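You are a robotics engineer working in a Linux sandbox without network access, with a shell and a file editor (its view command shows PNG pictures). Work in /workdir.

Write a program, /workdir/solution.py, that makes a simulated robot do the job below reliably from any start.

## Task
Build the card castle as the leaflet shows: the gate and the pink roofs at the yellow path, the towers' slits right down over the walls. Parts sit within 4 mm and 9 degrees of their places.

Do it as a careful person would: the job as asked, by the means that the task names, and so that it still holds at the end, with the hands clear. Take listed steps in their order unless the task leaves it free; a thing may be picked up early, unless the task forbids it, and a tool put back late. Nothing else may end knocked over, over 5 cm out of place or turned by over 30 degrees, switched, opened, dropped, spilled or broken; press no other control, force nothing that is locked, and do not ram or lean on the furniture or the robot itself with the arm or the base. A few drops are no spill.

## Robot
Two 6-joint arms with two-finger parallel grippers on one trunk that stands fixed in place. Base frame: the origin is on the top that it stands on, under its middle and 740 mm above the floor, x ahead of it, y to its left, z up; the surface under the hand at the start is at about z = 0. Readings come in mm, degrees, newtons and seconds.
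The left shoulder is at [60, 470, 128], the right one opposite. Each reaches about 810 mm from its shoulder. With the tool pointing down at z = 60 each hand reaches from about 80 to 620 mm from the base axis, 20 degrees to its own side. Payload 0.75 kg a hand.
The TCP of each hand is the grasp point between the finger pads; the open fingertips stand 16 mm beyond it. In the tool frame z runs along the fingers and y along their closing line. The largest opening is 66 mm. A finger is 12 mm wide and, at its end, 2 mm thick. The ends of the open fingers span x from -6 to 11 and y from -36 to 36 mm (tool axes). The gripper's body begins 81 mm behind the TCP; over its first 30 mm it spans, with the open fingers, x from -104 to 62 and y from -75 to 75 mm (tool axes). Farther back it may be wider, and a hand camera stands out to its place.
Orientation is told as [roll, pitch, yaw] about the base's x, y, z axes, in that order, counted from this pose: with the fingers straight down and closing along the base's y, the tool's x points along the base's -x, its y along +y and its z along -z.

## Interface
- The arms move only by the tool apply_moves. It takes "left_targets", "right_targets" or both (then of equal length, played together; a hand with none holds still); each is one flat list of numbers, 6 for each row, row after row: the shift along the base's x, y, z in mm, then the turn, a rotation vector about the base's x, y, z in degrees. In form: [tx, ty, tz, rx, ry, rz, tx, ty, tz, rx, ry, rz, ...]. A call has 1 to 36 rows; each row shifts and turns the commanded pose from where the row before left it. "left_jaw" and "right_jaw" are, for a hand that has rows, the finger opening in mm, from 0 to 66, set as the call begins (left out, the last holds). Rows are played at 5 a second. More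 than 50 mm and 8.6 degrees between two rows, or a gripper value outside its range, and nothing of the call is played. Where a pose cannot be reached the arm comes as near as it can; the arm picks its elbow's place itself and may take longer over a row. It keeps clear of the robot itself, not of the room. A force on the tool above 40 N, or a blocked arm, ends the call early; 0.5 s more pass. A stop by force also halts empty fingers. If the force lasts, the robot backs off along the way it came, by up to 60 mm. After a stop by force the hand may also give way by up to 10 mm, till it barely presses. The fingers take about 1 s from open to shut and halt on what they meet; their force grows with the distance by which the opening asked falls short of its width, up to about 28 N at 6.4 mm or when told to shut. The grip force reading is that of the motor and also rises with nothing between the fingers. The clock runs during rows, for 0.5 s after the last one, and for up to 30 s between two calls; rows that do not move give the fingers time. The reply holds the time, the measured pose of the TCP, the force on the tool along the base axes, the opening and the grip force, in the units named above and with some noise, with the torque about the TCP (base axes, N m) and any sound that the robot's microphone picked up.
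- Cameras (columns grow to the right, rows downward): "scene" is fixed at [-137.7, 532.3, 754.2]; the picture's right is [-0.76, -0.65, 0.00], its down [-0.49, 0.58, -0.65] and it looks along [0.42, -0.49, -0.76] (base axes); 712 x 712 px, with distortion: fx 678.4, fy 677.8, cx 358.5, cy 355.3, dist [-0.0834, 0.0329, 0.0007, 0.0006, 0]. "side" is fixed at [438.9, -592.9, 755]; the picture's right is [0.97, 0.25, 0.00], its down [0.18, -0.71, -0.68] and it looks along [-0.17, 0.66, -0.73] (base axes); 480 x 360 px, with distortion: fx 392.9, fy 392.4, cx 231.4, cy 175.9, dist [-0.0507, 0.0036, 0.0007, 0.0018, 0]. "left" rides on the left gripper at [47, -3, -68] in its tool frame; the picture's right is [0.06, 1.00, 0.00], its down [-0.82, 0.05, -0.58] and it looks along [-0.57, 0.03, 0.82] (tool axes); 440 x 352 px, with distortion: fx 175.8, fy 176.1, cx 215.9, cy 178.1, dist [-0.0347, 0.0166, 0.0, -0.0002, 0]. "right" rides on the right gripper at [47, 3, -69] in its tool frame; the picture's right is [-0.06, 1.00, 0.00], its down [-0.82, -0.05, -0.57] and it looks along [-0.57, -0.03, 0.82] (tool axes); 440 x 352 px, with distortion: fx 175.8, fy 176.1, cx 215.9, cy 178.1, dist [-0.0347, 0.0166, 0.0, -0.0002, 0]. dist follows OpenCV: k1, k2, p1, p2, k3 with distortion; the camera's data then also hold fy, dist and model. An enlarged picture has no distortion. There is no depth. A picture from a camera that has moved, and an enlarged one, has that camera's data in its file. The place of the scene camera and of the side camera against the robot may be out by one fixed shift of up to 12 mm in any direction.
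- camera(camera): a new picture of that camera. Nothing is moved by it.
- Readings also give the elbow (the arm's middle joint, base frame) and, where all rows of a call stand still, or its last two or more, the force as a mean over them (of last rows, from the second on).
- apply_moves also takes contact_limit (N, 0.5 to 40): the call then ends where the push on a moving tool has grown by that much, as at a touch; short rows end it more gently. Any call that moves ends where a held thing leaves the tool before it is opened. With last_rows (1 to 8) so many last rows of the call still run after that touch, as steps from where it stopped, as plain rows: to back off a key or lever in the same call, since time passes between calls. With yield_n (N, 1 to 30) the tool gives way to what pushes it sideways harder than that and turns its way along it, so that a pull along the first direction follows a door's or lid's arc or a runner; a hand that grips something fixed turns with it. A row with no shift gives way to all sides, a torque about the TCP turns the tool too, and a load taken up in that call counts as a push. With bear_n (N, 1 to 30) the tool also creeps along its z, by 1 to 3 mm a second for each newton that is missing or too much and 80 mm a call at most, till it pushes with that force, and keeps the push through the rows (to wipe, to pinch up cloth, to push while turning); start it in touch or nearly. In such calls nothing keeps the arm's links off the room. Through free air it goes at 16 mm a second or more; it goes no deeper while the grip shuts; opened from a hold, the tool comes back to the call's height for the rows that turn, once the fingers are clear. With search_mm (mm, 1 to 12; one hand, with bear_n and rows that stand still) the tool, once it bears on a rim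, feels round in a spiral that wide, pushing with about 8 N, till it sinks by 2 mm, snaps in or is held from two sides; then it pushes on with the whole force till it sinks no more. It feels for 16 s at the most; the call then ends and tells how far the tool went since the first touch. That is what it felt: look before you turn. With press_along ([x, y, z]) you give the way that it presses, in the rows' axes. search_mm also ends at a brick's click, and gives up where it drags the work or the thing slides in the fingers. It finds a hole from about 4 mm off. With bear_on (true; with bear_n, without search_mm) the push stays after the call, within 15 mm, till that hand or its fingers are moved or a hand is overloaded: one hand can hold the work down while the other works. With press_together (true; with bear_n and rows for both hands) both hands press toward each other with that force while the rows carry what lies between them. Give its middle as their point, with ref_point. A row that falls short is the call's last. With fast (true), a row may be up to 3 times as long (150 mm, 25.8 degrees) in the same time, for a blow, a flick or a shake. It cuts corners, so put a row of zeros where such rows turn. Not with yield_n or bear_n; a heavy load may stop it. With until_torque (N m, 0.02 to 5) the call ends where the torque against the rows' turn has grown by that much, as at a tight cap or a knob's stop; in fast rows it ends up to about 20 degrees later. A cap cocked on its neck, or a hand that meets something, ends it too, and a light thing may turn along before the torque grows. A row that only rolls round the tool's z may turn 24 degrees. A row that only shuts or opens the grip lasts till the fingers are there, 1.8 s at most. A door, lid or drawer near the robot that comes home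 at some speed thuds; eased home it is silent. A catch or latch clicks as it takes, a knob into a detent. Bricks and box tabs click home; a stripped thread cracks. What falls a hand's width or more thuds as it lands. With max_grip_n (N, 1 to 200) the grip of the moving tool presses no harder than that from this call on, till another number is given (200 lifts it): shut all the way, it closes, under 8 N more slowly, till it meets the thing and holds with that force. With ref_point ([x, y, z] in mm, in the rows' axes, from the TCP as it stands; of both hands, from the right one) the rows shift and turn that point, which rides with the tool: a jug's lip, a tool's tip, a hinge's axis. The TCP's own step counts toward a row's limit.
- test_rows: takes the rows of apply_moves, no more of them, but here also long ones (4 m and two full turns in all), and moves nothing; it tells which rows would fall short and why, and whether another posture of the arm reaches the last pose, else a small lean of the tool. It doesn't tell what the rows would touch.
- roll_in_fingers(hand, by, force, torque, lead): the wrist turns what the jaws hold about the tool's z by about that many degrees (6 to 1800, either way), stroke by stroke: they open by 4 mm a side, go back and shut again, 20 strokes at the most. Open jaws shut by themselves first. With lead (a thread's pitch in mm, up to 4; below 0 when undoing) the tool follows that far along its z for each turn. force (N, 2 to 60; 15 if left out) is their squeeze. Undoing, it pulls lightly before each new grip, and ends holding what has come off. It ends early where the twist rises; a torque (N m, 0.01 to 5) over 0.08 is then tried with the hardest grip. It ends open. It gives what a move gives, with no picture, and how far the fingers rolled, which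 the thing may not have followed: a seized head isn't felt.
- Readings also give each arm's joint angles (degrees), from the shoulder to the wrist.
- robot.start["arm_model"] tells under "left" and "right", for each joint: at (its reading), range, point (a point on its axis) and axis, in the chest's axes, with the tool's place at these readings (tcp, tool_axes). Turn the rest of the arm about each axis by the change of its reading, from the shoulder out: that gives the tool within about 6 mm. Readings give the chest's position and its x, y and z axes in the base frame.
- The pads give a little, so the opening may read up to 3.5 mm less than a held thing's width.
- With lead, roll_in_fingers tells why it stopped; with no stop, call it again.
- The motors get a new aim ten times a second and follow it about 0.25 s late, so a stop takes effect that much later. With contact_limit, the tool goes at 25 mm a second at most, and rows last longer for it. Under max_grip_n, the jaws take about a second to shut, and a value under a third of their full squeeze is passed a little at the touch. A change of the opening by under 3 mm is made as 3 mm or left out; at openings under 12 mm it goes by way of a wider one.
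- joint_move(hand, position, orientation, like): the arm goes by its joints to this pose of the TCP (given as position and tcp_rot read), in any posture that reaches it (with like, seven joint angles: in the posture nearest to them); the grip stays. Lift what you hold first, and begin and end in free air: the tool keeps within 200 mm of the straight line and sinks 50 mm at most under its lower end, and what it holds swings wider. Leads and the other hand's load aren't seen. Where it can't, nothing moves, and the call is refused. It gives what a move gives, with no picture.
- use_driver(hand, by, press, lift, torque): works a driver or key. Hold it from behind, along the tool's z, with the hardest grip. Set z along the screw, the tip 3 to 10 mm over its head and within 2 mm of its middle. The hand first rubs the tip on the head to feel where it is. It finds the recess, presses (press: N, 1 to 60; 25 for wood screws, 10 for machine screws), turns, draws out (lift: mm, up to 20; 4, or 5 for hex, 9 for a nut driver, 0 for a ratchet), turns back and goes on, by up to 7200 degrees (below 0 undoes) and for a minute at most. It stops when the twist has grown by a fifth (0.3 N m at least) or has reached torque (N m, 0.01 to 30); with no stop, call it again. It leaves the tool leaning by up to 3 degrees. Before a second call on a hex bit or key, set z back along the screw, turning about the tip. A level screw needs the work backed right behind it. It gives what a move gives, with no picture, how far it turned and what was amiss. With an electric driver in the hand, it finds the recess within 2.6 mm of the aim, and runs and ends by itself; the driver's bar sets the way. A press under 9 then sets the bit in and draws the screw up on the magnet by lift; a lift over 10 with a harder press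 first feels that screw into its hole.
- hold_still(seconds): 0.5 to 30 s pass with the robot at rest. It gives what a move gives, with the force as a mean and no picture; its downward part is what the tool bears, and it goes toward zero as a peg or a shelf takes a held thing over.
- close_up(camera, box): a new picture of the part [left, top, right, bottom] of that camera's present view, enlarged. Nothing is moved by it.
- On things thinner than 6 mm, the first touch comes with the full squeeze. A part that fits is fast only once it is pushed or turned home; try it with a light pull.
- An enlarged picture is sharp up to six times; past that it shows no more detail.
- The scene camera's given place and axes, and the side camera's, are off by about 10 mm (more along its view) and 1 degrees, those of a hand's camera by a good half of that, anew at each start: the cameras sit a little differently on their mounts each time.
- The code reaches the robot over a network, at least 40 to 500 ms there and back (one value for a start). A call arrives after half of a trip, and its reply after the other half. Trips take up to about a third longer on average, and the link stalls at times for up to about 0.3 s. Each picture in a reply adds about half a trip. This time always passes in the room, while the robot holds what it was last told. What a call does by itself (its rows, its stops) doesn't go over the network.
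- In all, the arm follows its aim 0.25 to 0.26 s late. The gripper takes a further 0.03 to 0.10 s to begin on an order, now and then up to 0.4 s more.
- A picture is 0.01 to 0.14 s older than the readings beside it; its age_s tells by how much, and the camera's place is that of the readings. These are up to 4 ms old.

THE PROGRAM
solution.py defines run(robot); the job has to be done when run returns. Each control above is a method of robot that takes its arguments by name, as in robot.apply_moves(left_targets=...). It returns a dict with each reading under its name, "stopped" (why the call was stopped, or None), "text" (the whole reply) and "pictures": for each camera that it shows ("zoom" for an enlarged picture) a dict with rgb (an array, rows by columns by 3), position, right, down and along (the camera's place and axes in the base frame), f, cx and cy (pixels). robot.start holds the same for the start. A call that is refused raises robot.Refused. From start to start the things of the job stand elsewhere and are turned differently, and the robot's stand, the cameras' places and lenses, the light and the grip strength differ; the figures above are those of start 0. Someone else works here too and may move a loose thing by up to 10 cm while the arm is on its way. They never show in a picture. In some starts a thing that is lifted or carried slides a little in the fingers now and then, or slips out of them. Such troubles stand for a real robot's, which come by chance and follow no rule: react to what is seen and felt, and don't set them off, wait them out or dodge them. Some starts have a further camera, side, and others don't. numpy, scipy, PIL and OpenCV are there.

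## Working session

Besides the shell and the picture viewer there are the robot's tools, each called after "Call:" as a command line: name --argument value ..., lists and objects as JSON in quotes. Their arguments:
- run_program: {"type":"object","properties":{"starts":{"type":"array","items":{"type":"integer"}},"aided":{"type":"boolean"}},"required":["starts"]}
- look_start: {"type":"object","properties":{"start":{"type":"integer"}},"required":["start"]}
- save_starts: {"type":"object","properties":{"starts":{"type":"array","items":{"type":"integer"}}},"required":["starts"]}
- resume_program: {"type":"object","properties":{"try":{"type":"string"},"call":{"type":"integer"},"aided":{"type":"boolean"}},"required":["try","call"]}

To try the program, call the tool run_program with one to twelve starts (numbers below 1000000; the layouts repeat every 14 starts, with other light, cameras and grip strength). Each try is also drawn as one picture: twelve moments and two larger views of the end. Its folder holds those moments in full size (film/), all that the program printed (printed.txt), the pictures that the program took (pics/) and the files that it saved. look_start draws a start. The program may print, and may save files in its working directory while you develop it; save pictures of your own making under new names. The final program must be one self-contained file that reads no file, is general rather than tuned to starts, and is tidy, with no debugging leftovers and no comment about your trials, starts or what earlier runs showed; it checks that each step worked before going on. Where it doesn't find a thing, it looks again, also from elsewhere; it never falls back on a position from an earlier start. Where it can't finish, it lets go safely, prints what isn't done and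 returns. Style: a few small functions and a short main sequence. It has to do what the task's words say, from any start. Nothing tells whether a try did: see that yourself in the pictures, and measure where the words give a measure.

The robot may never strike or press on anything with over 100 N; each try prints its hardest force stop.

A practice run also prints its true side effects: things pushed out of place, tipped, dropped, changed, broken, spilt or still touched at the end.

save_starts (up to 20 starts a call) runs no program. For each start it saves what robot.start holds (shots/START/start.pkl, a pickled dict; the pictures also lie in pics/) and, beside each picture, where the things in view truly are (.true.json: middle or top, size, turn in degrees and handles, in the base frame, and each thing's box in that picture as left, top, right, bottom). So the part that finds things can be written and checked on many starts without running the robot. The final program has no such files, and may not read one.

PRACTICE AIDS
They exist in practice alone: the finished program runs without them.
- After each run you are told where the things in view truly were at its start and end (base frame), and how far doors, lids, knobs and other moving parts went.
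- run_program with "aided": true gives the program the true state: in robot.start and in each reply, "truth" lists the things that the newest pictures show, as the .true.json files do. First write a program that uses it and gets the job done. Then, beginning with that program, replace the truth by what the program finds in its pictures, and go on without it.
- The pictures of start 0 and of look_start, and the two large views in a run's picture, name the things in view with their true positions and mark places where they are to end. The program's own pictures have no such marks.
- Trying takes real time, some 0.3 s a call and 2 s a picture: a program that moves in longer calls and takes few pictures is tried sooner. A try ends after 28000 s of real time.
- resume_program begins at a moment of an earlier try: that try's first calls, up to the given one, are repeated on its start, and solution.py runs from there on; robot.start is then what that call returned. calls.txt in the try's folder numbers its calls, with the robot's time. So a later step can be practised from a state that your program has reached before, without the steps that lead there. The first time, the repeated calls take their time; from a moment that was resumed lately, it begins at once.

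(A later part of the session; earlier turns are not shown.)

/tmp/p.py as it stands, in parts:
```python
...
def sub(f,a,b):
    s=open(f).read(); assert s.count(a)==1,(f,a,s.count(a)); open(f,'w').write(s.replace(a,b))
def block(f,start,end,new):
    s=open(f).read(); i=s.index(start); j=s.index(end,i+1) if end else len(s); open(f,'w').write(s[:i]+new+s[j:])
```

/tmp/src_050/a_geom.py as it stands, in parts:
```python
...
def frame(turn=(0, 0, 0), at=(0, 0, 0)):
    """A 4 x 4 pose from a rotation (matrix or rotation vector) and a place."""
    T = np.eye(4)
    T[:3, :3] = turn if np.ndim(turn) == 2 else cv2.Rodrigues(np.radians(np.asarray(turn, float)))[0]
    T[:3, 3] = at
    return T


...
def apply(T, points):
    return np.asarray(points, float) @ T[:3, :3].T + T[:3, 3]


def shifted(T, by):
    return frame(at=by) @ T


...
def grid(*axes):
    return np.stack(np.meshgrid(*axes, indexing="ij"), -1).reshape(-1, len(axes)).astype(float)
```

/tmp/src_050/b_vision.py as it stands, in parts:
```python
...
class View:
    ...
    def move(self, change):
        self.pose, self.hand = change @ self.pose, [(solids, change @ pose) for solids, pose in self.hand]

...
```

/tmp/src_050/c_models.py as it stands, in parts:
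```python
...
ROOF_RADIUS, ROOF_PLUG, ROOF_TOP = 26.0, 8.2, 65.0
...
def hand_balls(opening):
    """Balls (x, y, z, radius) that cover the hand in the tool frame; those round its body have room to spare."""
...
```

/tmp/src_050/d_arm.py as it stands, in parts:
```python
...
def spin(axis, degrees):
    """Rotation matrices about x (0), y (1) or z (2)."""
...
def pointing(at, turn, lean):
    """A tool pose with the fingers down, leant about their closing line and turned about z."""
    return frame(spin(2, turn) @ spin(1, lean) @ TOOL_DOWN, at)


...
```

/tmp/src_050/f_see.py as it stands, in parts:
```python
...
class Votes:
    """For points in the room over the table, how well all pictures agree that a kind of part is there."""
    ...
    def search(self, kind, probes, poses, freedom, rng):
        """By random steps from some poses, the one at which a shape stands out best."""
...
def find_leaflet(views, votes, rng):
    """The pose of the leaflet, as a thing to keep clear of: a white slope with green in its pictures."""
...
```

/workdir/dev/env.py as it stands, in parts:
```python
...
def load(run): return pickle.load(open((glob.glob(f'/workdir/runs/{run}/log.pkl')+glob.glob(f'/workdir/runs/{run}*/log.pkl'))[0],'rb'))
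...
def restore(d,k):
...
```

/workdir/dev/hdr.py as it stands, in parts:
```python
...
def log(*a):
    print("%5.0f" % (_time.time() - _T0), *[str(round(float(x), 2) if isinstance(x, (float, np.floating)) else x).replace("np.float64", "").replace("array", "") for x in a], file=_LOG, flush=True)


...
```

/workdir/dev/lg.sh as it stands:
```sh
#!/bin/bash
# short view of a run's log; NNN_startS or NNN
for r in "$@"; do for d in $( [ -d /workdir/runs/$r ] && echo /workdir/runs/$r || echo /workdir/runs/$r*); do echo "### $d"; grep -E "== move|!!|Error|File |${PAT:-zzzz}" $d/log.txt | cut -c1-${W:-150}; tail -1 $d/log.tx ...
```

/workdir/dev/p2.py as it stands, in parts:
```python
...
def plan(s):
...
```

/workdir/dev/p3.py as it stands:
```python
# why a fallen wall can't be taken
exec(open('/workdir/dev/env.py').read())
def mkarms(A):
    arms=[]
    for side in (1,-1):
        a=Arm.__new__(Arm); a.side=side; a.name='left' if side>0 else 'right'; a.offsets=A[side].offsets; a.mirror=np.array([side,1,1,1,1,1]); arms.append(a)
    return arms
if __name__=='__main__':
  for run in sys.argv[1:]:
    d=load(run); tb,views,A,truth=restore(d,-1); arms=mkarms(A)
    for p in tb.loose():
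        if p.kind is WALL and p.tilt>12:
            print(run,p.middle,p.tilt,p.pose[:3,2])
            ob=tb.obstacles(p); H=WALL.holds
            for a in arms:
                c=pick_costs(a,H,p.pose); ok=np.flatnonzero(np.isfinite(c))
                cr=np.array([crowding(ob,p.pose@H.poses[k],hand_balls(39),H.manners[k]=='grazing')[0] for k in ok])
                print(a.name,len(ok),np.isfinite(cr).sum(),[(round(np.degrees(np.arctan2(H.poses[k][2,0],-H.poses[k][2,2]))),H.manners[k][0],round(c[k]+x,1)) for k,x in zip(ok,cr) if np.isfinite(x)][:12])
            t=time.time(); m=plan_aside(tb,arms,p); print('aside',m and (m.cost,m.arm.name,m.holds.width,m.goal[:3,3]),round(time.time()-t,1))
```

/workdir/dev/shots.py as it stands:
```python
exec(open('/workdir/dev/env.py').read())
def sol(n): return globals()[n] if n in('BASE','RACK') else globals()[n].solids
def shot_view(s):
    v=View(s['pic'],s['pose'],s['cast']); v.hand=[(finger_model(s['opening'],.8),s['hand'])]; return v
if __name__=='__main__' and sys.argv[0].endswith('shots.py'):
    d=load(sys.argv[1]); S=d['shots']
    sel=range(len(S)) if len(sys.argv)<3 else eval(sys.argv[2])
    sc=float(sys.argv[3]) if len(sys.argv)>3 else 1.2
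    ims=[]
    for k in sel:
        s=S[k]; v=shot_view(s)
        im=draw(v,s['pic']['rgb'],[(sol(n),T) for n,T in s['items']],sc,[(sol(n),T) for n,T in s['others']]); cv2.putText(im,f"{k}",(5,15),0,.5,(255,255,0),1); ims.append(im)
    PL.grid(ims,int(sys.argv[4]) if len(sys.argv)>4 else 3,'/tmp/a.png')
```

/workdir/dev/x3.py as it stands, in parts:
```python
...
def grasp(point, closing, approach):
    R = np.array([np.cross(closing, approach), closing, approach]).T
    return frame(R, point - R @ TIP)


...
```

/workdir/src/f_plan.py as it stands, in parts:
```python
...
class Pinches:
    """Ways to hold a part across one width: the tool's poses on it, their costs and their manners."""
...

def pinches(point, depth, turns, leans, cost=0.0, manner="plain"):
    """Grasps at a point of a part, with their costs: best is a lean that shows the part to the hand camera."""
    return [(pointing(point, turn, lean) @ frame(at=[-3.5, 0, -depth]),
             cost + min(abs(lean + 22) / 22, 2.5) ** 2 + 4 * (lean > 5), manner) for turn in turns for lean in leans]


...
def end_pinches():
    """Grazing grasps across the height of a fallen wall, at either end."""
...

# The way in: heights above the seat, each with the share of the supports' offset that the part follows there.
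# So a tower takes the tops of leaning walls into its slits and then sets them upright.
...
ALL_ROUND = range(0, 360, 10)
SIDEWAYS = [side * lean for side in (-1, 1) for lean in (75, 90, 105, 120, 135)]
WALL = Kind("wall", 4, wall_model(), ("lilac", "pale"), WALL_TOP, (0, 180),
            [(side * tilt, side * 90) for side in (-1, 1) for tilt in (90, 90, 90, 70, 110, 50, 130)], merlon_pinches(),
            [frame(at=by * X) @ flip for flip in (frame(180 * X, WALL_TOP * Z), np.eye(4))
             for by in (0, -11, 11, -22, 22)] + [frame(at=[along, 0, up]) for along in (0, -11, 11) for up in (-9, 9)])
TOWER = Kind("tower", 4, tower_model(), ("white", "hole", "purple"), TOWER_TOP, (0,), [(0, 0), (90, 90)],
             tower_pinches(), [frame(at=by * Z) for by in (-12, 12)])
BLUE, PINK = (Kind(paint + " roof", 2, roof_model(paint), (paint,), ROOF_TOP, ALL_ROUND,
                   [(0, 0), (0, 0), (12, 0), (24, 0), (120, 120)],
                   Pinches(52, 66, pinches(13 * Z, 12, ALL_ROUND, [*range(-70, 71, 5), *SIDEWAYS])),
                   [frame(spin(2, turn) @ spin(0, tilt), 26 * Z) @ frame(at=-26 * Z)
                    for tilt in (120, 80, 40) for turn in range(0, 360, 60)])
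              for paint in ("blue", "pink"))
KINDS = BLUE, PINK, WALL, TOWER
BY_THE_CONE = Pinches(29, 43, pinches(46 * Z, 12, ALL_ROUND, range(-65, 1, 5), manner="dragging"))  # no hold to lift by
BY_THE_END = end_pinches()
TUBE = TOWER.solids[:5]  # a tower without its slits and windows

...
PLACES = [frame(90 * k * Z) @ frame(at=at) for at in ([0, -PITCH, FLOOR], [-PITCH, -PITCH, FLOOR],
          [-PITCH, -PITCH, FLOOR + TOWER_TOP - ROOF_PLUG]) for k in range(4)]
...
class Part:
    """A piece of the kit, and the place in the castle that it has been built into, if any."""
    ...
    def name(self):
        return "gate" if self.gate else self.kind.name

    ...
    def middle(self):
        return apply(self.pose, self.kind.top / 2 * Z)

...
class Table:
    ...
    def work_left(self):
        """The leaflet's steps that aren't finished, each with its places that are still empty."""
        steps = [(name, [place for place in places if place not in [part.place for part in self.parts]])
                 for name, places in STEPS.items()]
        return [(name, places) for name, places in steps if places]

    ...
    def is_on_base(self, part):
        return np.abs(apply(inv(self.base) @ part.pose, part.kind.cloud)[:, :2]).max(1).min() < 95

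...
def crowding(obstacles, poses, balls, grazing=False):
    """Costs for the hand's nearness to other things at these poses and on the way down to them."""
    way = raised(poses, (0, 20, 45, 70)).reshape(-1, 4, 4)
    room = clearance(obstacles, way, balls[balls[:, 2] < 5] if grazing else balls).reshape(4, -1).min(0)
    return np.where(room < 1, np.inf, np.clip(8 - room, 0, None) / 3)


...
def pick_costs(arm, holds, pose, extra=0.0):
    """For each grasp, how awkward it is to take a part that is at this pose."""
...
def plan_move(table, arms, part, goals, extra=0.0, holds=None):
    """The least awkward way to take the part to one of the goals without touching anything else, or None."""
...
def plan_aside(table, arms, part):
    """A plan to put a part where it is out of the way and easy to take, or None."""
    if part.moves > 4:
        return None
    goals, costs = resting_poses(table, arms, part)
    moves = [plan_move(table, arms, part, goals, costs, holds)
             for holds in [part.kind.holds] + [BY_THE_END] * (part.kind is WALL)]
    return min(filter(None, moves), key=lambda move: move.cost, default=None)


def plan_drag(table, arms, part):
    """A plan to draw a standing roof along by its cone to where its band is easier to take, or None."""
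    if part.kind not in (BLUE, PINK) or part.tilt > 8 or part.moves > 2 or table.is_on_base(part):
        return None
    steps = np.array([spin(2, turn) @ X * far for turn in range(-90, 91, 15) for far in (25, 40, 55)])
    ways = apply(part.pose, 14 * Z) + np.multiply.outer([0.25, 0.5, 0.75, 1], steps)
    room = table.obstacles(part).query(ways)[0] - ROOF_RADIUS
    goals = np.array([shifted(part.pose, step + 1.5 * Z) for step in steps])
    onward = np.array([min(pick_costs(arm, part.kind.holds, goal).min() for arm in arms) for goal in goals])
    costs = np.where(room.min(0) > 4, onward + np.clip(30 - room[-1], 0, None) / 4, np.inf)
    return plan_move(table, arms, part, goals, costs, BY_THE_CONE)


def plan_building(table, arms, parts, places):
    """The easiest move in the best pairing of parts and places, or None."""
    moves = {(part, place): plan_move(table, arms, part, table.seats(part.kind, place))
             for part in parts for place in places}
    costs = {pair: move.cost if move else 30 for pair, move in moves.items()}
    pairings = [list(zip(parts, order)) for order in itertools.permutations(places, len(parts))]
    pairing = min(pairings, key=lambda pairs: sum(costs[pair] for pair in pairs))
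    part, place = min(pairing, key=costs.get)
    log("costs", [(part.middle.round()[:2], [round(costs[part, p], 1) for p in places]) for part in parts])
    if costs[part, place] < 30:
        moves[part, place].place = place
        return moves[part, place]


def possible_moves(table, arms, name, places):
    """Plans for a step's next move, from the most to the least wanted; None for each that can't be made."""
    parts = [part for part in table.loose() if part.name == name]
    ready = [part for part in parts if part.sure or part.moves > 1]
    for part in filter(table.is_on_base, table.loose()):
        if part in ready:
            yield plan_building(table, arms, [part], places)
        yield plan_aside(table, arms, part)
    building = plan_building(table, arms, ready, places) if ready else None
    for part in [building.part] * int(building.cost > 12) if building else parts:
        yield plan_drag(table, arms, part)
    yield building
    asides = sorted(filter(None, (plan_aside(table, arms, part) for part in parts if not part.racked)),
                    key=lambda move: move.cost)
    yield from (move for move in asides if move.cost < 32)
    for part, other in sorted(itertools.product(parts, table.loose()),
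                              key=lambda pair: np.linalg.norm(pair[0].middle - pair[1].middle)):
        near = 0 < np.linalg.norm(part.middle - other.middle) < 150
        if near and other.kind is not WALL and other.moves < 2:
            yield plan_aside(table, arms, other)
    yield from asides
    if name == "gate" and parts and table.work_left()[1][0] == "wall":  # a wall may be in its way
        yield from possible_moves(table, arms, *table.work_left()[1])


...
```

Call:
run_program --starts '[142,144,137]' --aided true

```text
start 142: the program ran to its end; ended at 299 s after 120 calls; force stops 0; side effects: none; picture: runs/052_start142/film.png
truly, at the start (base frame, mm): castle base middle [160.0, -30.0, 10.0], turned -90.0 degrees; gate wall middle [40.0, 216.0, 38.0], turned -95.0 degrees; slit tower middle [211.0, 283.0, 54.0], turned -130.0 degrees; pink tower roof middle [7.0, -214.0, 39.0], turned 101.0 degrees; castle wall middle [85.0, 212.0, 38.0], turned -95.0 degrees; slit tower middle [138.0, 78.0, 33.0], turned -8.0 degrees; pink tower roof middle [135.0, -324.0, 39.0], turned 130.0 degrees; castle wall middle [130.0, 208.0, 38.0], turned -95.0 degrees; slit tower middle [211.0, -174.0, 54.0], turned -111.0 degrees; blue tower roof middle [25.0, -323.0, 39.0], turned 20.0 degrees; castle wall middle [-5.0, 220.0, 38.0], turned -95.0 degrees; slit tower middle [318.0, -292.0, 22.0], turned -86.0 degrees; blue tower roof middle [129.0, -187.0, 39.0], turned -76.0 degrees; coin chute middle [330.0, -695.0, 46.0], turned -180.0 degrees; tower board middle [110.0, -258.0, 3.0], turned -89.0 degrees; castle leaflet middle [438.0, -56.0, 133.0], turned -83.0 degrees
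truly, at the end (base frame, mm): castle base middle [160.0, -30.0, 10.0], turned -90.0 degrees; gate wall middle [40.0, 216.0, 38.0], turned -95.0 degrees; slit tower middle [211.0, 283.0, 54.0], turned -130.0 degrees; pink tower roof middle [7.0, -214.0, 39.0], turned 101.0 degrees; castle wall middle [85.0, 212.0, 38.0], turned -95.0 degrees; slit tower middle [138.0, 78.0, 33.0], turned -8.0 degrees; pink tower roof middle [135.0, -324.0, 39.0], turned 130.0 degrees; castle wall middle [130.0, 208.0, 38.0], turned -95.0 degrees; slit tower middle [211.0, -174.0, 54.0], turned -111.0 degrees; blue tower roof middle [25.0, -323.0, 39.0], turned 20.0 degrees; castle wall middle [-5.0, 220.0, 38.0], turned -95.0 degrees; slit tower middle [318.0, -292.0, 22.0], turned -86.0 degrees; blue tower roof middle [129.0, -187.0, 39.0], turned -76.0 degrees; wall board middle [110.0, 210.0, 10.0], turned -95.0 degrees; castle leaflet middle [438.0, -56.0, 133.0], turned -83.0 degrees; tower board middle [110.0, -258.0, 3.0], turned -89.0 degrees
Traceback (most recent call last):
  File "solution.py", line 2036, in run
    _run(Spy(robot))
    ~~~~^^^^^^^^^^^^
  File "solution.py", line 2055, in _probe
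    move = min(filter(None, (plan_aside(table, arms, p) for p in table.parts if "roof" in p.name)), key=lambda m: m.cost)
ValueError: min() iterable argument is empty

start 144: the program ran to its end; ended at 703 s after 324 calls; force stops 0; side effects: none; picture: runs/052_start144/film.png
truly, at the start (base frame, mm): castle base middle [182.0, 39.0, 10.0], turned -89.0 degrees; gate wall middle [35.0, 258.0, 38.0], turned -94.0 degrees; slit tower middle [160.0, 359.0, 50.0], turned -141.0 degrees; pink tower roof middle [3.0, -152.0, 39.0], turned -32.0 degrees; castle wall middle [80.0, 255.0, 38.0], turned -94.0 degrees; slit tower middle [232.0, 218.0, 54.0], turned 59.0 degrees; pink tower roof middle [117.0, -260.0, 39.0], turned 84.0 degrees; castle wall middle [125.0, 252.0, 38.0], turned -94.0 degrees; slit tower middle [244.0, -189.0, 54.0], turned -57.0 degrees; blue tower roof middle [2.0, -288.0, 39.0], turned -18.0 degrees; castle wall middle [-10.0, 262.0, 38.0], turned -94.0 degrees; slit tower middle [186.0, -257.0, 54.0], turned -103.0 degrees; blue tower roof middle [125.0, -120.0, 36.0], turned -176.0 degrees; castle leaflet middle [498.0, -4.0, 133.0], turned -81.0 degrees; coin chute middle [330.0, -645.0, 46.0], turned 180.0 degrees; tower board middle [122.0, -217.0, 3.0], turned -96.0 degrees
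truly, at the end (base frame, mm): castle base middle [182.0, 39.0, 10.0], turned -89.0 degrees; gate wall middle [35.0, 258.0, 38.0], turned -94.0 degrees; slit tower middle [160.0, 359.0, 50.0], turned -141.0 degrees; pink tower roof middle [3.0, -152.0, 39.0], turned -32.0 degrees; castle wall middle [80.0, 255.0, 38.0], turned -94.0 degrees; slit tower middle [232.0, 218.0, 54.0], turned 59.0 degrees; pink tower roof middle [117.0, -260.0, 39.0], turned 84.0 degrees; castle wall middle [125.0, 252.0, 38.0], turned -94.0 degrees; slit tower middle [244.0, -189.0, 54.0], turned -57.0 degrees; blue tower roof middle [2.0, -288.0, 39.0], turned -18.0 degrees; castle wall middle [-10.0, 262.0, 38.0], turned -94.0 degrees; slit tower middle [186.0, -257.0, 54.0], turned -103.0 degrees; blue tower roof middle [282.0, -327.0, 17.0], turned -158.0 degrees; coin chute middle [330.0, -645.0, 46.0], turned 180.0 degrees; tower board middle [122.0, -217.0, 3.0], turned -96.0 degrees; green coin tube middle [208.0, -752.0, 35.0], turned 90.0 degrees

start 137: the program ran to its end; ended at 286 s after 123 calls; force stops 0; side effects: none; picture: runs/052_start137/film.png
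truly, at the start (base frame, mm): castle base middle [173.0, -42.0, 10.0], turned 85.0 degrees; gate wall middle [38.0, 201.0, 38.0], turned -90.0 degrees; slit tower middle [190.0, 285.0, 54.0], turned 29.0 degrees; pink tower roof middle [7.0, -256.0, 39.0], turned -172.0 degrees; castle wall middle [83.0, 202.0, 38.0], turned -90.0 degrees; slit tower middle [204.0, 160.0, 54.0], turned 110.0 degrees; pink tower roof middle [104.0, -298.0, 39.0], turned 89.0 degrees; castle wall middle [128.0, 202.0, 38.0], turned -90.0 degrees; slit tower middle [212.0, -204.0, 54.0], turned -147.0 degrees; blue tower roof middle [2.0, -330.0, 39.0], turned 5.0 degrees; castle wall middle [-7.0, 201.0, 38.0], turned -90.0 degrees; slit tower middle [168.0, -290.0, 54.0], turned -5.0 degrees; blue tower roof middle [105.0, -212.0, 39.0], turned 89.0 degrees; coin chute middle [330.0, -695.0, 46.0], turned -180.0 degrees; tower board middle [104.0, -255.0, 3.0], turned -91.0 degrees; green coin tube middle [208.0, -802.0, 35.0], turned 90.0 degrees
truly, at the end (base frame, mm): castle base middle [173.0, -42.0, 10.0], turned 85.0 degrees; gate wall middle [38.0, 201.0, 38.0], turned -90.0 degrees; slit tower middle [190.0, 285.0, 54.0], turned 29.0 degrees; pink tower roof middle [7.0, -256.0, 39.0], turned -172.0 degrees; castle wall middle [83.0, 202.0, 38.0], turned -90.0 degrees; slit tower middle [204.0, 160.0, 54.0], turned 110.0 degrees; pink tower roof middle [104.0, -298.0, 39.0], turned 89.0 degrees; castle wall middle [128.0, 202.0, 38.0], turned -90.0 degrees; slit tower middle [212.0, -204.0, 54.0], turned -147.0 degrees; blue tower roof middle [2.0, -330.0, 39.0], turned 5.0 degrees; castle wall middle [-7.0, 201.0, 38.0], turned -90.0 degrees; slit tower middle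 [168.0, -290.0, 54.0], turned -5.0 degrees; blue tower roof middle [105.0, -212.0, 39.0], turned 89.0 degrees; wall board middle [108.0, 202.0, 10.0], turned -90.0 degrees; castle leaflet middle [422.0, -80.0, 133.0], turned -86.0 degrees; tower board middle [104.0, -255.0, 3.0], turned -91.0 degrees
Traceback (most recent call last):
  File "solution.py", line 2036, in run
    _run(Spy(robot))
    ~~~~^^^^^^^^^^^^
  File "solution.py", line 2055, in _probe
    move = min(filter(None, (plan_aside(table, arms, p) for p in table.parts if "roof" in p.name)), key=lambda m: m.cost)
ValueError: min() iterable argument is empty
```

```bash
cd /workdir; PAT='home' W=200 dev/lg.sh 052
```

```text
### /workdir/runs/052_start137
  File "solution.py", line 2036, in run
  File "solution.py", line 2055, in _probe
ValueError: min() iterable argument is empty

### /workdir/runs/052_start142
  File "solution.py", line 2036, in run
  File "solution.py", line 2055, in _probe
ValueError: min() iterable argument is empty

### /workdir/runs/052_start144
  293 home [ 252. -402.    0.] 137
  305 !! V 0 hand [ 0.7 -0.7  7. ] slip [-0.7  0.7 -7. ] tilt 0 end [-0.7  0.7  0. ] 0 open 29.6 22.0 stopped in row 3 (right hand): the held 
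  316 !! V 1 hand [ 27.4 -14.4   5.5] slip [ 0.6 -0.6 -5.5] tilt 0 end [ 0.6 -0.6  0. ] 0 open 37.7 31.7 
  330 !! V 2 hand [-20.7  26.3   2.1] slip [-0.3  0.7 -2.1] tilt 0 end [-0.3  0.7  0. ] 0 open 38.8 35.8 
  342 !! V 3 hand [  5.3 -33.9   1.4] slip [ 0.7 -0.1 -1.4] tilt 2 end [ 0.7 -0.1  0. ] 0 open 29.8 28.7 
  355 !! V 4 hand [-3.8 33.9  5.9] slip [-0.2 -0.9 -5.9] tilt 1 end [-0.2 -0.9  0. ] 0 open 37.4 30.7 
  370 !! V 0 hand [ -7.6 -35.2   7.3] slip [ 0.6  0.2 -7.3] tilt 1 end [0.6 1.2 0. ] 0 open 30.7 22.9 
  385 !! V 1 hand [14.4 30.   6. ] slip [-0.4  1.  -7. ] tilt 1 end [-0.4  2.   0. ] 0 open 38.8 30.5 
  397 !! V 2 hand [-15.7 -33.1   1.3] slip [-0.3 -0.9 -1.3] tilt 1 end [-0.3  0.1  0. ] 0 open 38.9 37.3 
  409 !! V 3 hand [12.6 32.3  2.2] slip [-0.6 -0.3 -2.2] tilt 1 end [-0.6  0.7  0. ] 0 open 30.4 27.7 
  422 !! V 4 hand [-13.9 -34.6   5.4] slip [ 42.9 102.6 -21.4] tilt 119 end [ 43.9 102.6 -16. ] 119 open 37.9 7.7 stopped in row 13 (right hand): the held
  422 !! V 4 hand [-13.9 -34.6   5.4] slip [ 42.9 102.6 -21.4] tilt 119 end [ 43.9 102.6 -16. ] 119 
```

```bash
cd /workdir; python3 - <<'EOF'
import glob,re
for f in sorted(glob.glob('runs/0[345]*/log.txt')):
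    L=[l for l in open(f) if '== move' in l or '!!' in l]
    for i,l in enumerate(L):
        m=re.search(r'== move (\w+ roof) (\[.*?\]) (\w+) (\[.*?\]) (\w+) (\S+) (\S+)',l)
        if m and m[3]!='None' and (float(m[7])>5 or float(m[6])>9):
            print(f.split('/')[1],m[2],m[3],m[6],m[7],'->',L[i+1].strip()[:80] if i+1<len(L) and '!!' in L[i+1] else 'ok')
EOF
```

```text
032_start2 [  31. -321.   39.] 11 15.67 -45.0 -> 756 !! TROUBLE out of reach 594
032_start2 [  30. -321.   39.] 11 12.6 -55.0 -> ok
034_start11 [  -2. -327.   40.] 10 11.31 -55.0 -> 950 !! TROUBLE out of reach 666
034_start12 [  40. -112.   38.] 8 9.15 -50.0 -> ok
039_start10 [  -5. -175.   38.] 8 13.49 -60.0 -> 627 !! TROUBLE out of reach 744
039_start11 [  -2. -327.   41.] 10 12.69 -55.0 -> 425 !! TROUBLE stopped in row 4 (right hand): the held thing left the tool; the 
039_start11 [  -2. -326.   41.] 10 17.51 -55.0 -> 461 !! TROUBLE stopped in row 4 (right hand): the held thing left the tool; the 
039_start11 [  -2. -326.   41.] 10 20.65 -55.0 -> ok
039_start24 [  -5. -176.   37.] 8 12.91 -60.0 -> 584 !! TROUBLE out of reach 700
040_start16 [  31. -321.   39.] 11 11.53 -55.0 -> ok
047_start124 [  40. -111.   38.] 8 9.03 -50.0 -> ok
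049_start8 [ 387. -444.   19.] 11 10.7 -75.0 -> 1411 !! TROUBLE there is no free way 852
050_start142 [  30. -321.   39.] 11 11.47 -55.0 -> 1535 !! TROUBLE out of reach 714
050_start142 [  31. -307.   40.] 11 11.38 35.0 -> ok
050_start144 [  41. -309.   42.] 10 9.19 20.0 -> ok
```

```bash
cd /workdir; python3 - <<'EOF'
exec(open('/tmp/p.py').read())
f='src/f_plan.py'
sub(f,'''def pinches(point, depth, turns, leans, cost=0.0, manner="plain"):
    """Grasps at a point of a part, with their costs: best is a lean that shows the part to the hand camera."""
    return [(pointing(point, turn, lean) @ frame(at=[-3.5, 0, -depth]),
''','''def pinches(point, depth, turns, leans, cost=0.0, manner="plain", roll=0):
    """Grasps at a point of a part, with their costs: best is a lean that shows the part to the hand camera."""
    return [(pointing(point, turn, 0) @ frame(roll * X) @ frame(lean * Y) @ frame(at=[-3.5, 0, -depth]),
''')
sub(f,'''# The way in: heights''','''def band_pinches():
    """Grasps across a roof's band; some are a little askew, for where there is little room."""
    askew = [pinch for roll in (-8, 8) for pinch in pinches(14 * Z, 12, ALL_ROUND, range(-55, -24, 5), 1.5, roll=roll)]
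    return Pinches(52, 62, pinches(13 * Z, 12, ALL_ROUND, [*range(-70, 71, 5), *SIDEWAYS]) + askew)


def cone_pinches():
    """Grasps on a roof's cone, which are no hold to lift it by; the lower they are, the less it tips."""
    return Pinches(38, 52, [pinch for z in (36, 41, 46)
                            for pinch in pinches(z * Z, 12, ALL_ROUND, range(-65, 1, 5), (z - 36) / 4, "dragging")])


# The way in: heights''')
sub(f,'''                   [(0, 0), (0, 0), (12, 0), (24, 0), (120, 120)],
                   Pinches(52, 66, pinches(13 * Z, 12, ALL_ROUND, [*range(-70, 71, 5), *SIDEWAYS])),
''','''                   [(0, 0), (0, 0), (12, 0), (24, 0), (120, 120)], band_pinches(),
''')
sub(f,'''BY_THE_CONE = Pinches(29, 43, pinches(46 * Z, 12, ALL_ROUND, range(-65, 1, 5), manner="dragging"))  # no hold to lift by
BY_THE_END = end_pinches()
''','''BY_THE_CONE, BY_THE_END = cone_pinches(), end_pinches()
''')
block(f,'def plan_drag(','def plan_building(','''def plan_drag(table, arms, part):
    """A plan to draw a standing roof along by its cone to where its band is easier to take, or None."""
    if part.kind not in (BLUE, PINK) or part.tilt > 8 or part.moves > 5 or table.is_on_base(part):
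        return None
    obstacles, holds = table.obstacles(part), part.kind.holds

    def onward(goal):
        costs = np.min([pick_costs(arm, holds, goal) for arm in arms], axis=0)
        best = np.argsort(costs)[:40]
        crowded = crowding(obstacles, goal @ holds.poses[best], hand_balls(holds.opening))
        return (costs[best] + np.minimum(2 * crowded, 30)).min()

    steps = np.array([spin(2, turn) @ X * far for turn in range(-90, 91, 15) for far in (25, 40, 55)])
    room = obstacles.query(apply(part.pose, 14 * Z) + np.multiply.outer([0.25, 0.5, 0.75, 1], steps))[0] - ROOF_RADIUS
    goals = np.array([shifted(part.pose, step + Z) for step in steps])
    costs = [onward(goal) + max(30 - left[-1], 0) / 8 if left.min() > 4 else np.inf for goal, left in zip(goals, room.T)]
    return plan_move(table, arms, part, goals, np.array(costs), BY_THE_CONE)


''')
block(f,'''    building = plan_building(table, arms, ready, places) if ready else None''','''    for part, other in sorted(''','''    building = plan_building(table, arms, ready, places) if ready else None
    if building and building.cost > 11:
        yield from cheapest([plan_drag(table, arms, building.part)], building.cost + 5)
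    yield building
    asides = [plan(table, arms, part) for part in parts for plan in (plan_aside, plan_drag) if not part.racked]
    yield from cheapest(asides, 32)
''')
sub(f,'''    yield from asides
''','''    yield from cheapest(asides)
''')
sub(f,'''def possible_moves(''','''def cheapest(moves, limit=np.inf):
    """Of some plans, those that cost less than the limit, in the order of their costs."""
    return sorted((move for move in moves if move and move.cost < limit), key=lambda move: move.cost)


def possible_moves(''')
sub(f,'''    moves = [plan_move(table, arms, part, goals, costs, holds)
             for holds in [part.kind.holds] + [BY_THE_END] * (part.kind is WALL)]
    return min(filter(None, moves), key=lambda move: move.cost, default=None)
''','''    moves = [plan_move(table, arms, part, goals, costs, holds)
             for holds in [part.kind.holds] + [BY_THE_END] * (part.kind is WALL)]
    return next(iter(cheapest(moves)), None)
''')
EOF
cat > dev/p9.py <<'EOF'
# offline plan from the state in which a run began its roofs
exec(open('/workdir/dev/p3.py').read().split("if __name__")[0])
import re
from multiprocessing import Pool
def log(*a): pass
def one(a):
  run,dx,dy=a
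  d=load(run); tb,views,A,truth=restore(d,0); arms=mkarms(A)
  for arm in arms: arm.part=None
  tb.leaflet=find_leaflet(views,Votes(views,[]),tb.rng) if len(d['surveys'])<2 else d['surveys'][-1]['leaflet']
  txt=open(f'/workdir/runs/{run}/log.txt').read()
  line=[l for l in txt.splitlines() if ' stock ' in l][0]
  tb.parts=[]
  for n,x,y,z in re.findall(r"\('(\w+ roof)', \(\[ *(-?\d+)\., *(-?\d+)\., *(-?\d+)\.\]",line):
      tb.parts.append(Part(BLUE if n[0]=='b' else PINK,frame(at=[float(x)+dx,float(y)+dy,6.5])))
  for k in range(8):
      p=Part(WALL if k<4 else TOWER,tb.base@PLACES[k]); p.place=k; p.gate=k==0; tb.parts.append(p)
  tb.spots=d['surveys'][-1]['spots']
  if tb.spots is None: tb.spots=np.c_[grid(np.arange(150,330,6),np.arange(-400,-200,6)),np.zeros(30*34)]
  out=[]; t0=time.time()
  while tb.work_left() and len(out)<12:
        m=next(filter(None,possible_moves(tb,arms,*tb.work_left()[0])),None)
        if m is None: out.append('NONE'); break
        lean=np.degrees(np.arctan2(m.grasp[2,0],-m.grasp[2,2]))
        out.append(f"{m.part.name[0]}{m.part.middle[:2].round()}{m.place if m.place is not None else '>[%.0f,%.0f]'%(*m.goal[:2,3],)}{m.arm.name[0]}{m.cost:.0f}/{lean:.0f}"+('D%.0f'%apply(m.grasp,[3.5,0,12])[2] if m.manner!='plain' else '')+'R'*int(abs(m.grasp[2,1])>.05))
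        m.part.pose,m.part.place=m.goal,m.place; m.part.moves+=m.place is None
  return f"{run} {dx} {dy} "+' '.join(out)+f" {time.time()-t0:.0f}s"
with Pool(2) as P: print(*P.map(one,[(r,dx,dy) for r in sys.argv[1:] for dx,dy in ((0,0),(-4,-3),(4,2))],1),sep='\n')
EOF
OMP_NUM_THREADS=1 python3 dev/p9.py 050_start137 050_start142 050_start144
```

```text
050_start137 0 0 b[ 102. -211.]11r1/-35 b[  -2. -328.]>[37,-318]r15/-50D46 b[  37. -318.]10r4/-40 p[ 100. -298.]9r0/-25 p[   5. -254.]8r1/-45 8s
050_start137 -4 -3 b[  98. -214.]11r1/-35 p[   1. -257.]>[192,-252]r3/-40 b[  -6. -331.]>[22,-283]r19/-60D46 b[  22. -283.]10r4/-35 p[ 192. -252.]8r0/-20 p[  96. -301.]9r0/-25 27s
050_start137 4 2 b[ 106. -209.]11r1/-35 b[   2. -326.]>[41,-316]r13/-45D36 b[  41. -316.]10r4/-40 p[ 104. -296.]8r0/-20 p[   9. -252.]9r1/-40 8s
050_start142 0 0 b[ 134. -185.]10r0/-25 b[  30. -321.]11r5/-40 p[ 140. -322.]9r1/-35 p[  12. -212.]8r2/-45 2s
050_start142 -4 -3 b[ 130. -188.]10r0/-25 b[  26. -324.]11r6/-40 p[ 136. -325.]9r1/-35 p[   8. -215.]8r3/-45 2s
050_start142 4 2 b[ 138. -183.]10r0/-20 b[  34. -319.]11r4/-40 p[ 144. -320.]9r1/-35 p[  16. -210.]8r2/-45 1s
050_start144 0 0 b[ 132. -121.]10r0/-30 b[   8. -287.]11r6/-35R p[ 121. -259.]9r1/-35 p[  10. -151.]8r5/-50 3s
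050_start144 -4 -3 b[ 128. -124.]11r1/-35 b[   4. -290.]10r8/-30R p[ 117. -262.]9r1/-35 p[   6. -154.]8r5/-50 2s
050_start144 4 2 b[ 136. -119.]10r0/-30 b[  12. -285.]11r5/-35R p[ 125. -257.]9r1/-35 p[  14. -149.]8r5/-45 2s
```

```bash
cd /workdir; for s in 138 139 140; do echo "## $s"; grep -n -B14 -A1 -E "TROUBLE" runs/050_start$s/log.txt | grep -v "   built" | cut -c1-170 | head -90; done
```

```text
## 138
360- 1027 refit wall [-0.23  0.42  0.01 -0.26  0.25 -0.28] 0.79 [60] #242 #243
362- 1027 refit wall [ 0.15  0.32  0.39 -0.19 -0.19  0.33] 0.94 [167] #244 #245
364- 1028 refit gate [-0.07  0.03 -0.    0.06 -0.18  0.01] 0.72 [118] #246 #247
366- 1034 costs [(([227., 407.]), [30, 30]), (([ 245., -370.]), [(7.3), (2.5)])]
367- 1036 == move tower [ 245. -370.   24.] 5 [ 90. -46.  13.] right 2.49 -45.0 449
368- 1039 refit tower [ 0.7   0.07 -0.7   0.26 -0.19  0.31] 0.91 [201] #248
369- 1041 refit tower [ 0.46  0.33 -0.35  0.03 -0.26 -0.13] 0.93 [213] #249
370- 1050 gripped 42.6 6.8 [ 1.44 -0.02  1.33  0.01 -0.    0.33]
371- 1054 refit tower [-1.34  0.08 -0.63  0.97 -2.97  0.05] 0.84 [160] #250
372- 1054 slits 86.56 80.07 119 1 0
373- 1054 refit tower [-0.01 -0.   -0.03  1.13 -2.78  0.03] 0.84 [157] #251
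374: 1068 !! TROUBLE stopped in row 8 (right hand): the held thing left the tool; the commanded pose is now the measured one 463 
375- 1074 base [ 0.04 -0.57  0.13 -0.02  0.04 -0.  ] 0.86 256 #252
--
404- 1158 slits -11.39 -11.55 25 1 2
405- 1159   not tower [154.  24.  58.] 4 0 0.23 34
406- 1161   not tower [ 282. -406.   61.] 2 0 0.23 64
407- 1164 slits -4.83 -7.18 23 -1 3
408- 1165   not tower [141.  68.  63.] 172 0 0.29 70
409- 1167   not tower [ 281. -452.   67.] 6 0 0.22 70
410- 1170 slits 40.4 39.03 114 1 0
411- 1170   found tower [ 281. -428.   24.] 89 0 0.95 408
412- 1198 slits 85.72 69.87 119 1 0
413- 1199 study tower [ 282. -428.   24.] [ 1.49  0.34  0.16  0.42  0.02 -0.41] 0.87 #267 #268 #269
414- 1199 stock [('blue roof', ([ 121., -166.,   41.]), 3, None), ('blue roof', ([   0., -256.,   42.]), 1, None), ('pink roof', ([  41., -111.,   39.]), 18, None), ('pin
415- 1205 costs [(([227., 407.]), [30, 30]), (([ 282., -428.]), [(6.8), 30])]
416- 1208 == move tower [ 282. -428.   24.] 4 [92. 85. 12.] right 6.84 -40.0 524
417- 1211 refit tower [-0.2  -0.25 -0.63 -0.42  0.41  0.61] 0.95 [228] #270
418: 1212 !! TROUBLE stopped in row 6 (right hand): the force on the tool passed its limit at 48 N (the readings are from after the stop); the commanded pose is now the m
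419- 1220 base [-1.64 -1.28  0.33 -0.01  0.01  0.02] 0.84 256 #271
--
434- 1270 base again [ 2.44  1.11  1.09  0.03 -0.03  0.  ] 0.88
435- 1270 survey 2
436- 1270 known blue roof [ 121. -166.   41.] [-0.26  0.2  -0.67  1.23 -0.59  0.05] 0.85
437- 1270 known blue roof [   0. -256.   42.] [-0.85 -0.28 -0.57 -0.28  0.06  0.08] 0.71
438- 1270 known pink roof [  41. -111.   39.] [ 0.09  0.14  0.17  0.24 -0.43  0.12] 0.85
439- 1270 known pink roof [ 120. -252.   41.] [-0.6  -0.2  -0.55  1.01 -0.08 -0.04] 0.9
440- 1270 known tower [227. 407.  23.] [-0.16  0.64  0.89  0.3   0.12 -0.  ] 0.98
441- 1270 known tower [ 282. -428.   23.] [-1.28 -0.26  0.59  0.03 -0.08 -0.11] 0.95
442- 1284 slits 49.84 36.24 118 1 0
443- 1284 study tower [ 282. -428.   24.] [ 0.46  0.26  0.76  0.51 -0.37 -0.69] 0.88 #286 #287 #288
444- 1284 stock [('blue roof', ([ 121., -166.,   41.]), 3, None), ('blue roof', ([   0., -256.,   42.]), 1, None), ('pink roof', ([  41., -111.,   39.]), 18, None), ('pin
445- 1289 costs [(([227., 407.]), [30, 30]), (([ 282., -428.]), [(10.4), 30])]
446- 1292 == move tower [ 282. -428.   24.] 4 [93. 85. 14.] right 10.42 -40.0 588
447- 1294 refit tower [-0.48 -0.09 -0.85 -0.46  0.41  0.71] 0.94 [232] #289
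448: 1295 !! TROUBLE stopped in row 6 (right hand): the force on the tool passed its limit at 52 N (the readings are from after the stop); the commanded pose is now the m
449- 1303 base [-2.33 -0.82 -0.99  0.03 -0.07  0.01] 0.84 238 #290
## 139
335- 1039 refit tower [-0.68 -0.03  0.12  0.21  0.43  0.27] 0.98 [96] #224
336- 1039   insert 62 [ 1.16 -0.99 -0.93 -0.41 -0.45 -0.27] 1
337- 1042 base [ 0.11 -0.12  0.08 -0.01  0.01  0.01] 0.89 143 #225
338- 1042 refit tower [-0.48 -0.31  1.7   1.56 -0.08  0.09] 1.0 [96] #226
339- 1042   insert 58 [-0.2   1.34 -3.7  -1.42  0.29 -0.11] 5
340- 1044 base [-0.25  0.09 -0.28 -0.01  0.01  0.03] 0.86 144 #227
341- 1045 refit tower [-0.26 -0.59  1.7   2.07 -0.11  0.15] 0.99 [97] #228
342- 1045   insert 58 [ 0.39  1.86 -2.46 -1.89  0.13 -0.18] 8
343- 1047 base [ 0.27 -0.1   0.13 -0.01 -0.    0.  ] 0.88 136 #229
344- 1048 refit tower [-0.14 -0.31 11.9   1.1  -0.36 -0.02] 0.13 [13] #230
345- 1048   insert 54 [ 0.35  0.61  1.2  -0.14 -0.26 -0.02] 2
346- 1052 refit tower [0.18 7.37 1.45 9.92 1.59 0.17] 0.86 [88] #231
347- 1052 slits 151.04 25.38 0 1 0
348- 1052 refit tower [ 1.1   3.04  0.69  2.08 -0.72  0.06] 0.83 [94] #232
349: 1052 !! TROUBLE the tower sits badly in the fingers 405 
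350- 1119 refit tower [-0.77  3.71  0.52  2.37  0.44  0.02] 0.81 [128] #233
## 140
439-  954 refit wall [ 0.17  0.05  0.09  0.   -0.01 -0.09] 0.94 [183] #302 #303
441-  954 refit wall [ 0.44 -0.08 -0.1   0.11  0.02  0.04] 0.87 [20] #304 #305
443-  954 refit wall [-0.45  0.21  0.47 -0.09 -0.18  0.12] 0.82 [119] #306 #307
445-  955 refit gate [ 0.08  0.17  0.04 -0.35 -0.07  0.47] 0.76 [81] #308 #309
447-  955 costs [(([ 14., 195.]), [30])]
448-  965 == move tower [ 14. 195.  22.] None [363. 489.  21.] left 20.36 -135.0 481
449-  972 refit tower [ 0.04 -0.4   0.37 -0.    0.39 -0.26] 0.76 [97] #310
450-  981 refit tower [ 2.79  0.64  0.34 -0.26  0.    0.05] 0.7 [104] #311
451-  985 gripped 43.1 4.9 [-0.75 -0.03  1.61  0.09 -0.02 -0.25]
452- 1004 refit tower [ -0.63  -1.3  -14.54  -1.92   6.89   0.44] 0.28 [41] #312
453: 1004 !! TROUBLE the tower has slipped 494 
454- 1038 refit tower [-1.1  -1.17  0.75  6.11 -0.72  0.65] 0.46 [21] #313
```

```bash
cd /workdir; python3 dev/shots.py 050_start140 "[311,312,313,314]" 1.4 2; sed -n 454,500p runs/050_start140/log.txt | grep -v "   built" | cut -c1-170
```

```text
 1038 refit tower [-1.1  -1.17  0.75  6.11 -0.72  0.65] 0.46 [21] #313
 1053 base [-0.05  0.08  0.21 -0.01 -0.01 -0.01] 0.86 225 #314
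 1053 base [ 0.    0.02  0.02 -0.   -0.   -0.  ] 0.85 224 #315
 1053 base [-1.02  0.23  0.61  0.13 -0.14 -0.42] 0.84 209 #316
 1053 refit tower [ 0.06  0.02  0.08 -0.02 -0.02 -0.04] 0.74 [237] #317 #318
 1053 refit tower [ 0.02  0.01  0.14  0.07  0.05 -0.13] 0.78 [253] #319 #320
 1053 refit tower [ 0.03  0.01  0.07  0.07 -0.   -0.03] 0.85 [160] #321 #322
 1053 refit wall [-0.18  0.    0.02  0.03 -0.02  0.04] 0.97 [179] #323 #324
 1053 refit wall [ 0.4  -0.07 -0.1   0.12  0.    0.06] 0.92 [24] #325 #326
 1053 refit wall [ 0.04  0.   -0.02 -0.03  0.09  0.06] 0.84 [114] #327 #328
 1053 refit gate [-0.04 -0.05  0.    0.1   0.03 -0.07] 0.76 [94] #329 #330
 1093 base again [ 0.51  1.1  -0.44 -0.14 -0.   -0.24] 0.9
 1093 survey 1
 1093 known blue roof [206. 111.  38.] [-0.23 -0.68 -1.99 -1.48  0.5  -0.01] 0.82
 1094 known blue roof [354. 270.  41.] [ 0.54  0.1  -0.91  0.41 -0.3  -0.03] 0.92
 1094 known pink roof [211. 241.  41.] [-0.31 -0.31 -0.   -0.81  0.13 -0.02] 0.9
 1094 known pink roof [335. 155.  40.] [-0.17  0.01 -0.59 -0.54  0.03 -0.07] 0.94
 1095 known tower [312. 390.  21.] [-0.15 -2.59  0.51 -0.62  0.56  0.61] 0.93
 1121 slits 50.52 37.43 119 1 0
 1121 study tower [312. 388.  22.] [ 0.18 -2.28  0.62 -0.    1.64  0.15] 0.9 #331 #332 #333
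 1121 stock [('blue roof', ([206., 111.,  38.]), 15, None), ('blue roof', ([354., 270.,  41.]), 0, None), ('pink roof', ([211., 241.,  41.]), 2, None), ('pink roof', ([33
 1121 costs [(([312., 388.]), [(3.7)])]
 1124 == move tower [312. 388.  22.] 4 [156.  17.  12.] left 3.72 -40.0 567
 1126 refit tower [ 0.91 -0.19  0.18 -0.05 -0.28  0.07] 0.94 [223] #334
 1128 refit tower [-0.03  0.03  0.13  0.11 -0.07  0.02] 0.92 [256] #335
 1132 gripped 42.6 5.0 [ 0.32 -0.17  1.18  0.13  0.28  0.23]
 1136 refit tower [ 0.36 -0.3  -1.03 -0.65  0.07 -0.33] 0.89 [183] #336
 1136 slits 61.72 48.63 0 1 0
 1137 refit tower [ 0.04 -0.03 -0.09 -0.06 -0.01 -0.03] 0.88 [186] #337
 1151 base [-0.16 -0.31 -0.05 -0.01 -0.03  0.21] 0.97 174 #338
 1152 base [-0.   -0.73  0.21 -0.07 -0.08 -0.  ] 0.78 146 #339
 1152 refit gate [ 0.06 -0.22  0.15  0.42  0.15  0.1 ] 0.87 [99] #340
 1152 refit wall [-0.03  0.1  -0.13  0.4   0.29 -0.16] 0.88 [127] #341
 1155 refit tower [ 0.61  0.43 -0.07  0.22 -0.34 -0.32] 0.9 [196] #342
 1155 slits 62.49 49.41 0 1 0
 1155 refit tower [ 0.02  0.01 -0.    0.   -0.01 -0.  ] 0.9 [196] #343
 1156 base [-0.2   0.    0.03 -0.    0.   -0.07] 1.0 5 #344
 1156 offset [-0.75 -0.25  0.  ]
 1158 base [-0.41  0.    0.06 -0.    0.   -0.06] 0.6 3 #345
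 1158 refit tower [-0.01  0.    0.02 -0.01  0.04 -0.  ] 0.89 [189] #346
```

View /tmp/a.png

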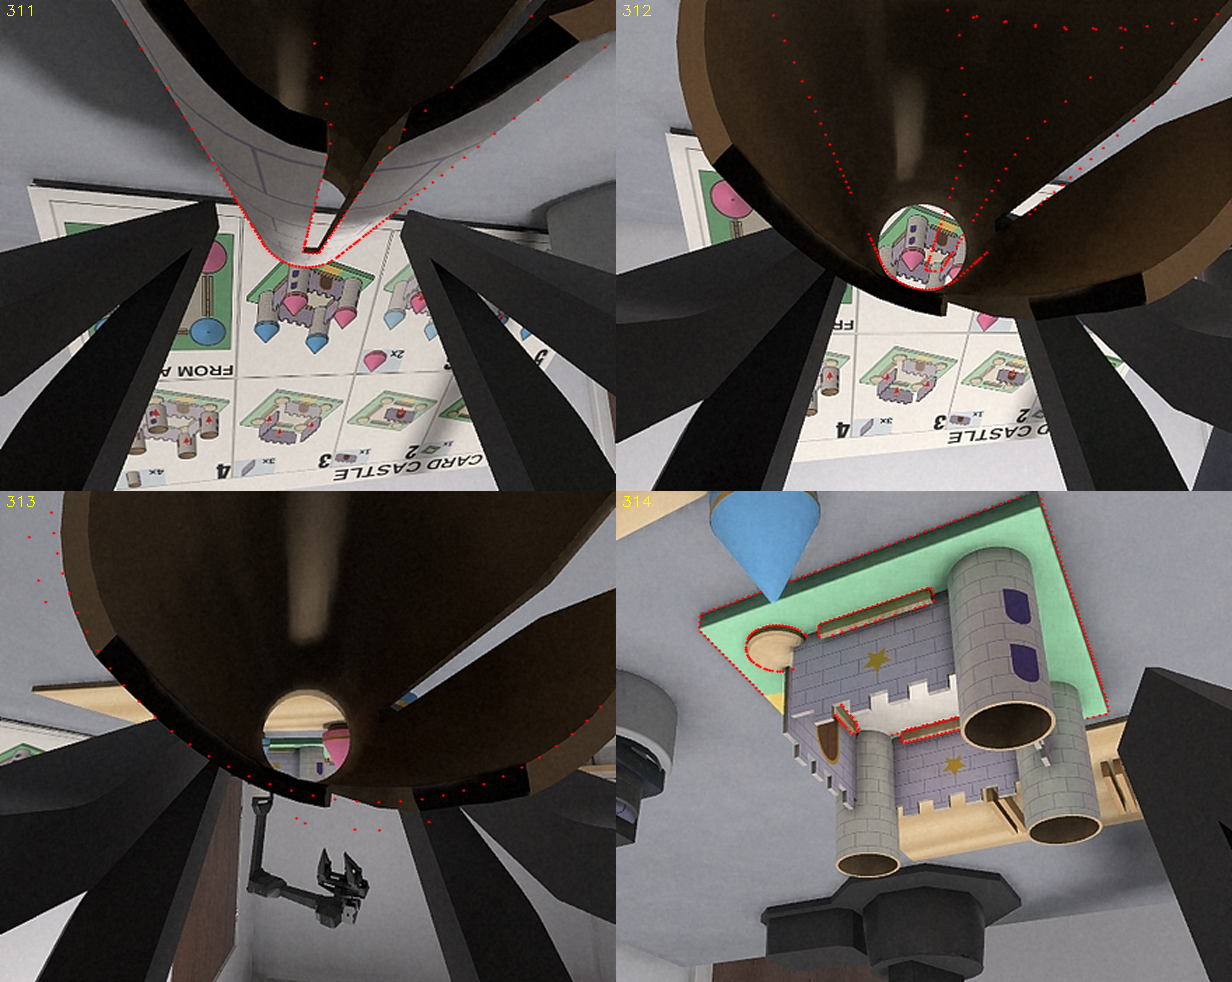

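```bash
cd /workdir; python3 dev/shots.py 050_start139 "[222,224,226,228,230,231]" 1.0 3; sed -n 305,350p runs/050_start139/log.txt | grep -v "   built" | cut -c1-170
```

```text
  966 refit tower [-0.09 -0.14  0.11 -0.12  0.08 -0.03] 0.73 [69] #203
  966   insert 67 [ 1.17 -0.78 -0.48 -0.19 -0.37 -0.2 ] 3
  968 base [ 0.06  0.05 -0.32  0.03  0.03 -0.01] 0.92 209 #204
  969 refit tower [-0.18  0.06  0.77  0.58  0.93  0.18] 0.78 [76] #205
  969   insert 62 [ 0.51 -0.69 -3.85 -0.73 -0.97 -0.23] 8
  972 base [ 0.22 -0.03  0.2   0.05  0.02  0.01] 0.92 214 #206
  972 refit tower [ 0.29 -0.12  1.41  1.28  1.63  0.11] 0.64 [62] #207
  972   insert 62 [ 0.25  0.15 -1.26 -1.3  -1.66 -0.29] 6
  974 base [-0.05 -0.13 -0.14  0.02  0.03 -0.07] 0.83 196 #208
  975 refit tower [ 0.41 -0.35  4.13  1.43  1.08  0.02] 0.35 [35] #209
  975   insert 58 [ 0.07 -0.62  2.27  0.11  0.04 -0.1 ] 2
 1006 refit tower [-1.88  6.12  3.86  6.94  3.26  0.22] 0.77 [75] #210
 1007 slits 151.04 25.38 0 1 0
 1007 refit tower [-0.79  0.05  0.17  0.05  0.46  0.31] 0.8 [78] #211
 1025 base [ 0.25  0.27 -0.23  0.02 -0.01  0.13] 0.92 247 #212
 1026 base [-0.33  0.21  0.61 -0.07  0.01 -0.02] 0.9 241 #213
 1026 refit wall [-0.3   0.01  0.03  0.02  0.33 -0.06] 0.34 [17] #214
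 1026 refit wall [-0.   -0.22  0.16 -0.33 -0.11  0.  ] 0.92 [130] #215
 1029 refit tower [-1.92 -0.16  0.35 -0.15  1.16  0.29] 0.98 [96] #216
 1029 slits 151.04 25.38 0 1 0
 1029 refit tower [-2.17 -0.31  0.18 -0.17  1.39  0.52] 0.99 [96] #217
 1030 base [ 0.27 -0.55 -0.8  -0.01  0.03 -0.04] 0.94 144 #218
 1030 offset [8.01 3.8  0.  ]
 1033 base [-0.28  0.29  0.3   0.01  0.02  0.04] 0.94 185 #219
 1033 refit tower [-0.95 -0.14  0.06 -0.08  0.6   0.32] 1.0 [96] #220
 1033   insert 72 [ 1.16 -0.46  0.48 -0.25 -0.77 -0.3 ] 1
 1035 base [-0.32  0.37  0.18  0.02 -0.01  0.03] 0.94 181 #221
 1036 refit tower [-0.82 -0.13  0.05 -0.07  0.51  0.26] 0.97 [96] #222
 1036   insert 67 [ 0.87  0.36 -1.41 -0.19 -0.83 -0.13] 2
 1039 base [ 0.09 -0.32 -0.11 -0.    0.01 -0.05] 0.93 171 #223
 1039 refit tower [-0.68 -0.03  0.12  0.21  0.43  0.27] 0.98 [96] #224
 1039   insert 62 [ 1.16 -0.99 -0.93 -0.41 -0.45 -0.27] 1
 1042 base [ 0.11 -0.12  0.08 -0.01  0.01  0.01] 0.89 143 #225
 1042 refit tower [-0.48 -0.31  1.7   1.56 -0.08  0.09] 1.0 [96] #226
 1042   insert 58 [-0.2   1.34 -3.7  -1.42  0.29 -0.11] 5
 1044 base [-0.25  0.09 -0.28 -0.01  0.01  0.03] 0.86 144 #227
 1045 refit tower [-0.26 -0.59  1.7   2.07 -0.11  0.15] 0.99 [97] #228
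 1045   insert 58 [ 0.39  1.86 -2.46 -1.89  0.13 -0.18] 8
 1047 base [ 0.27 -0.1   0.13 -0.01 -0.    0.  ] 0.88 136 #229
 1048 refit tower [-0.14 -0.31 11.9   1.1  -0.36 -0.02] 0.13 [13] #230
 1048   insert 54 [ 0.35  0.61  1.2  -0.14 -0.26 -0.02] 2
 1052 refit tower [0.18 7.37 1.45 9.92 1.59 0.17] 0.86 [88] #231
 1052 slits 151.04 25.38 0 1 0
 1052 refit tower [ 1.1   3.04  0.69  2.08 -0.72  0.06] 0.83 [94] #232
 1052 !! TROUBLE the tower sits badly in the fingers 405 
 1119 refit tower [-0.77  3.71  0.52  2.37  0.44  0.02] 0.81 [128] #233
```

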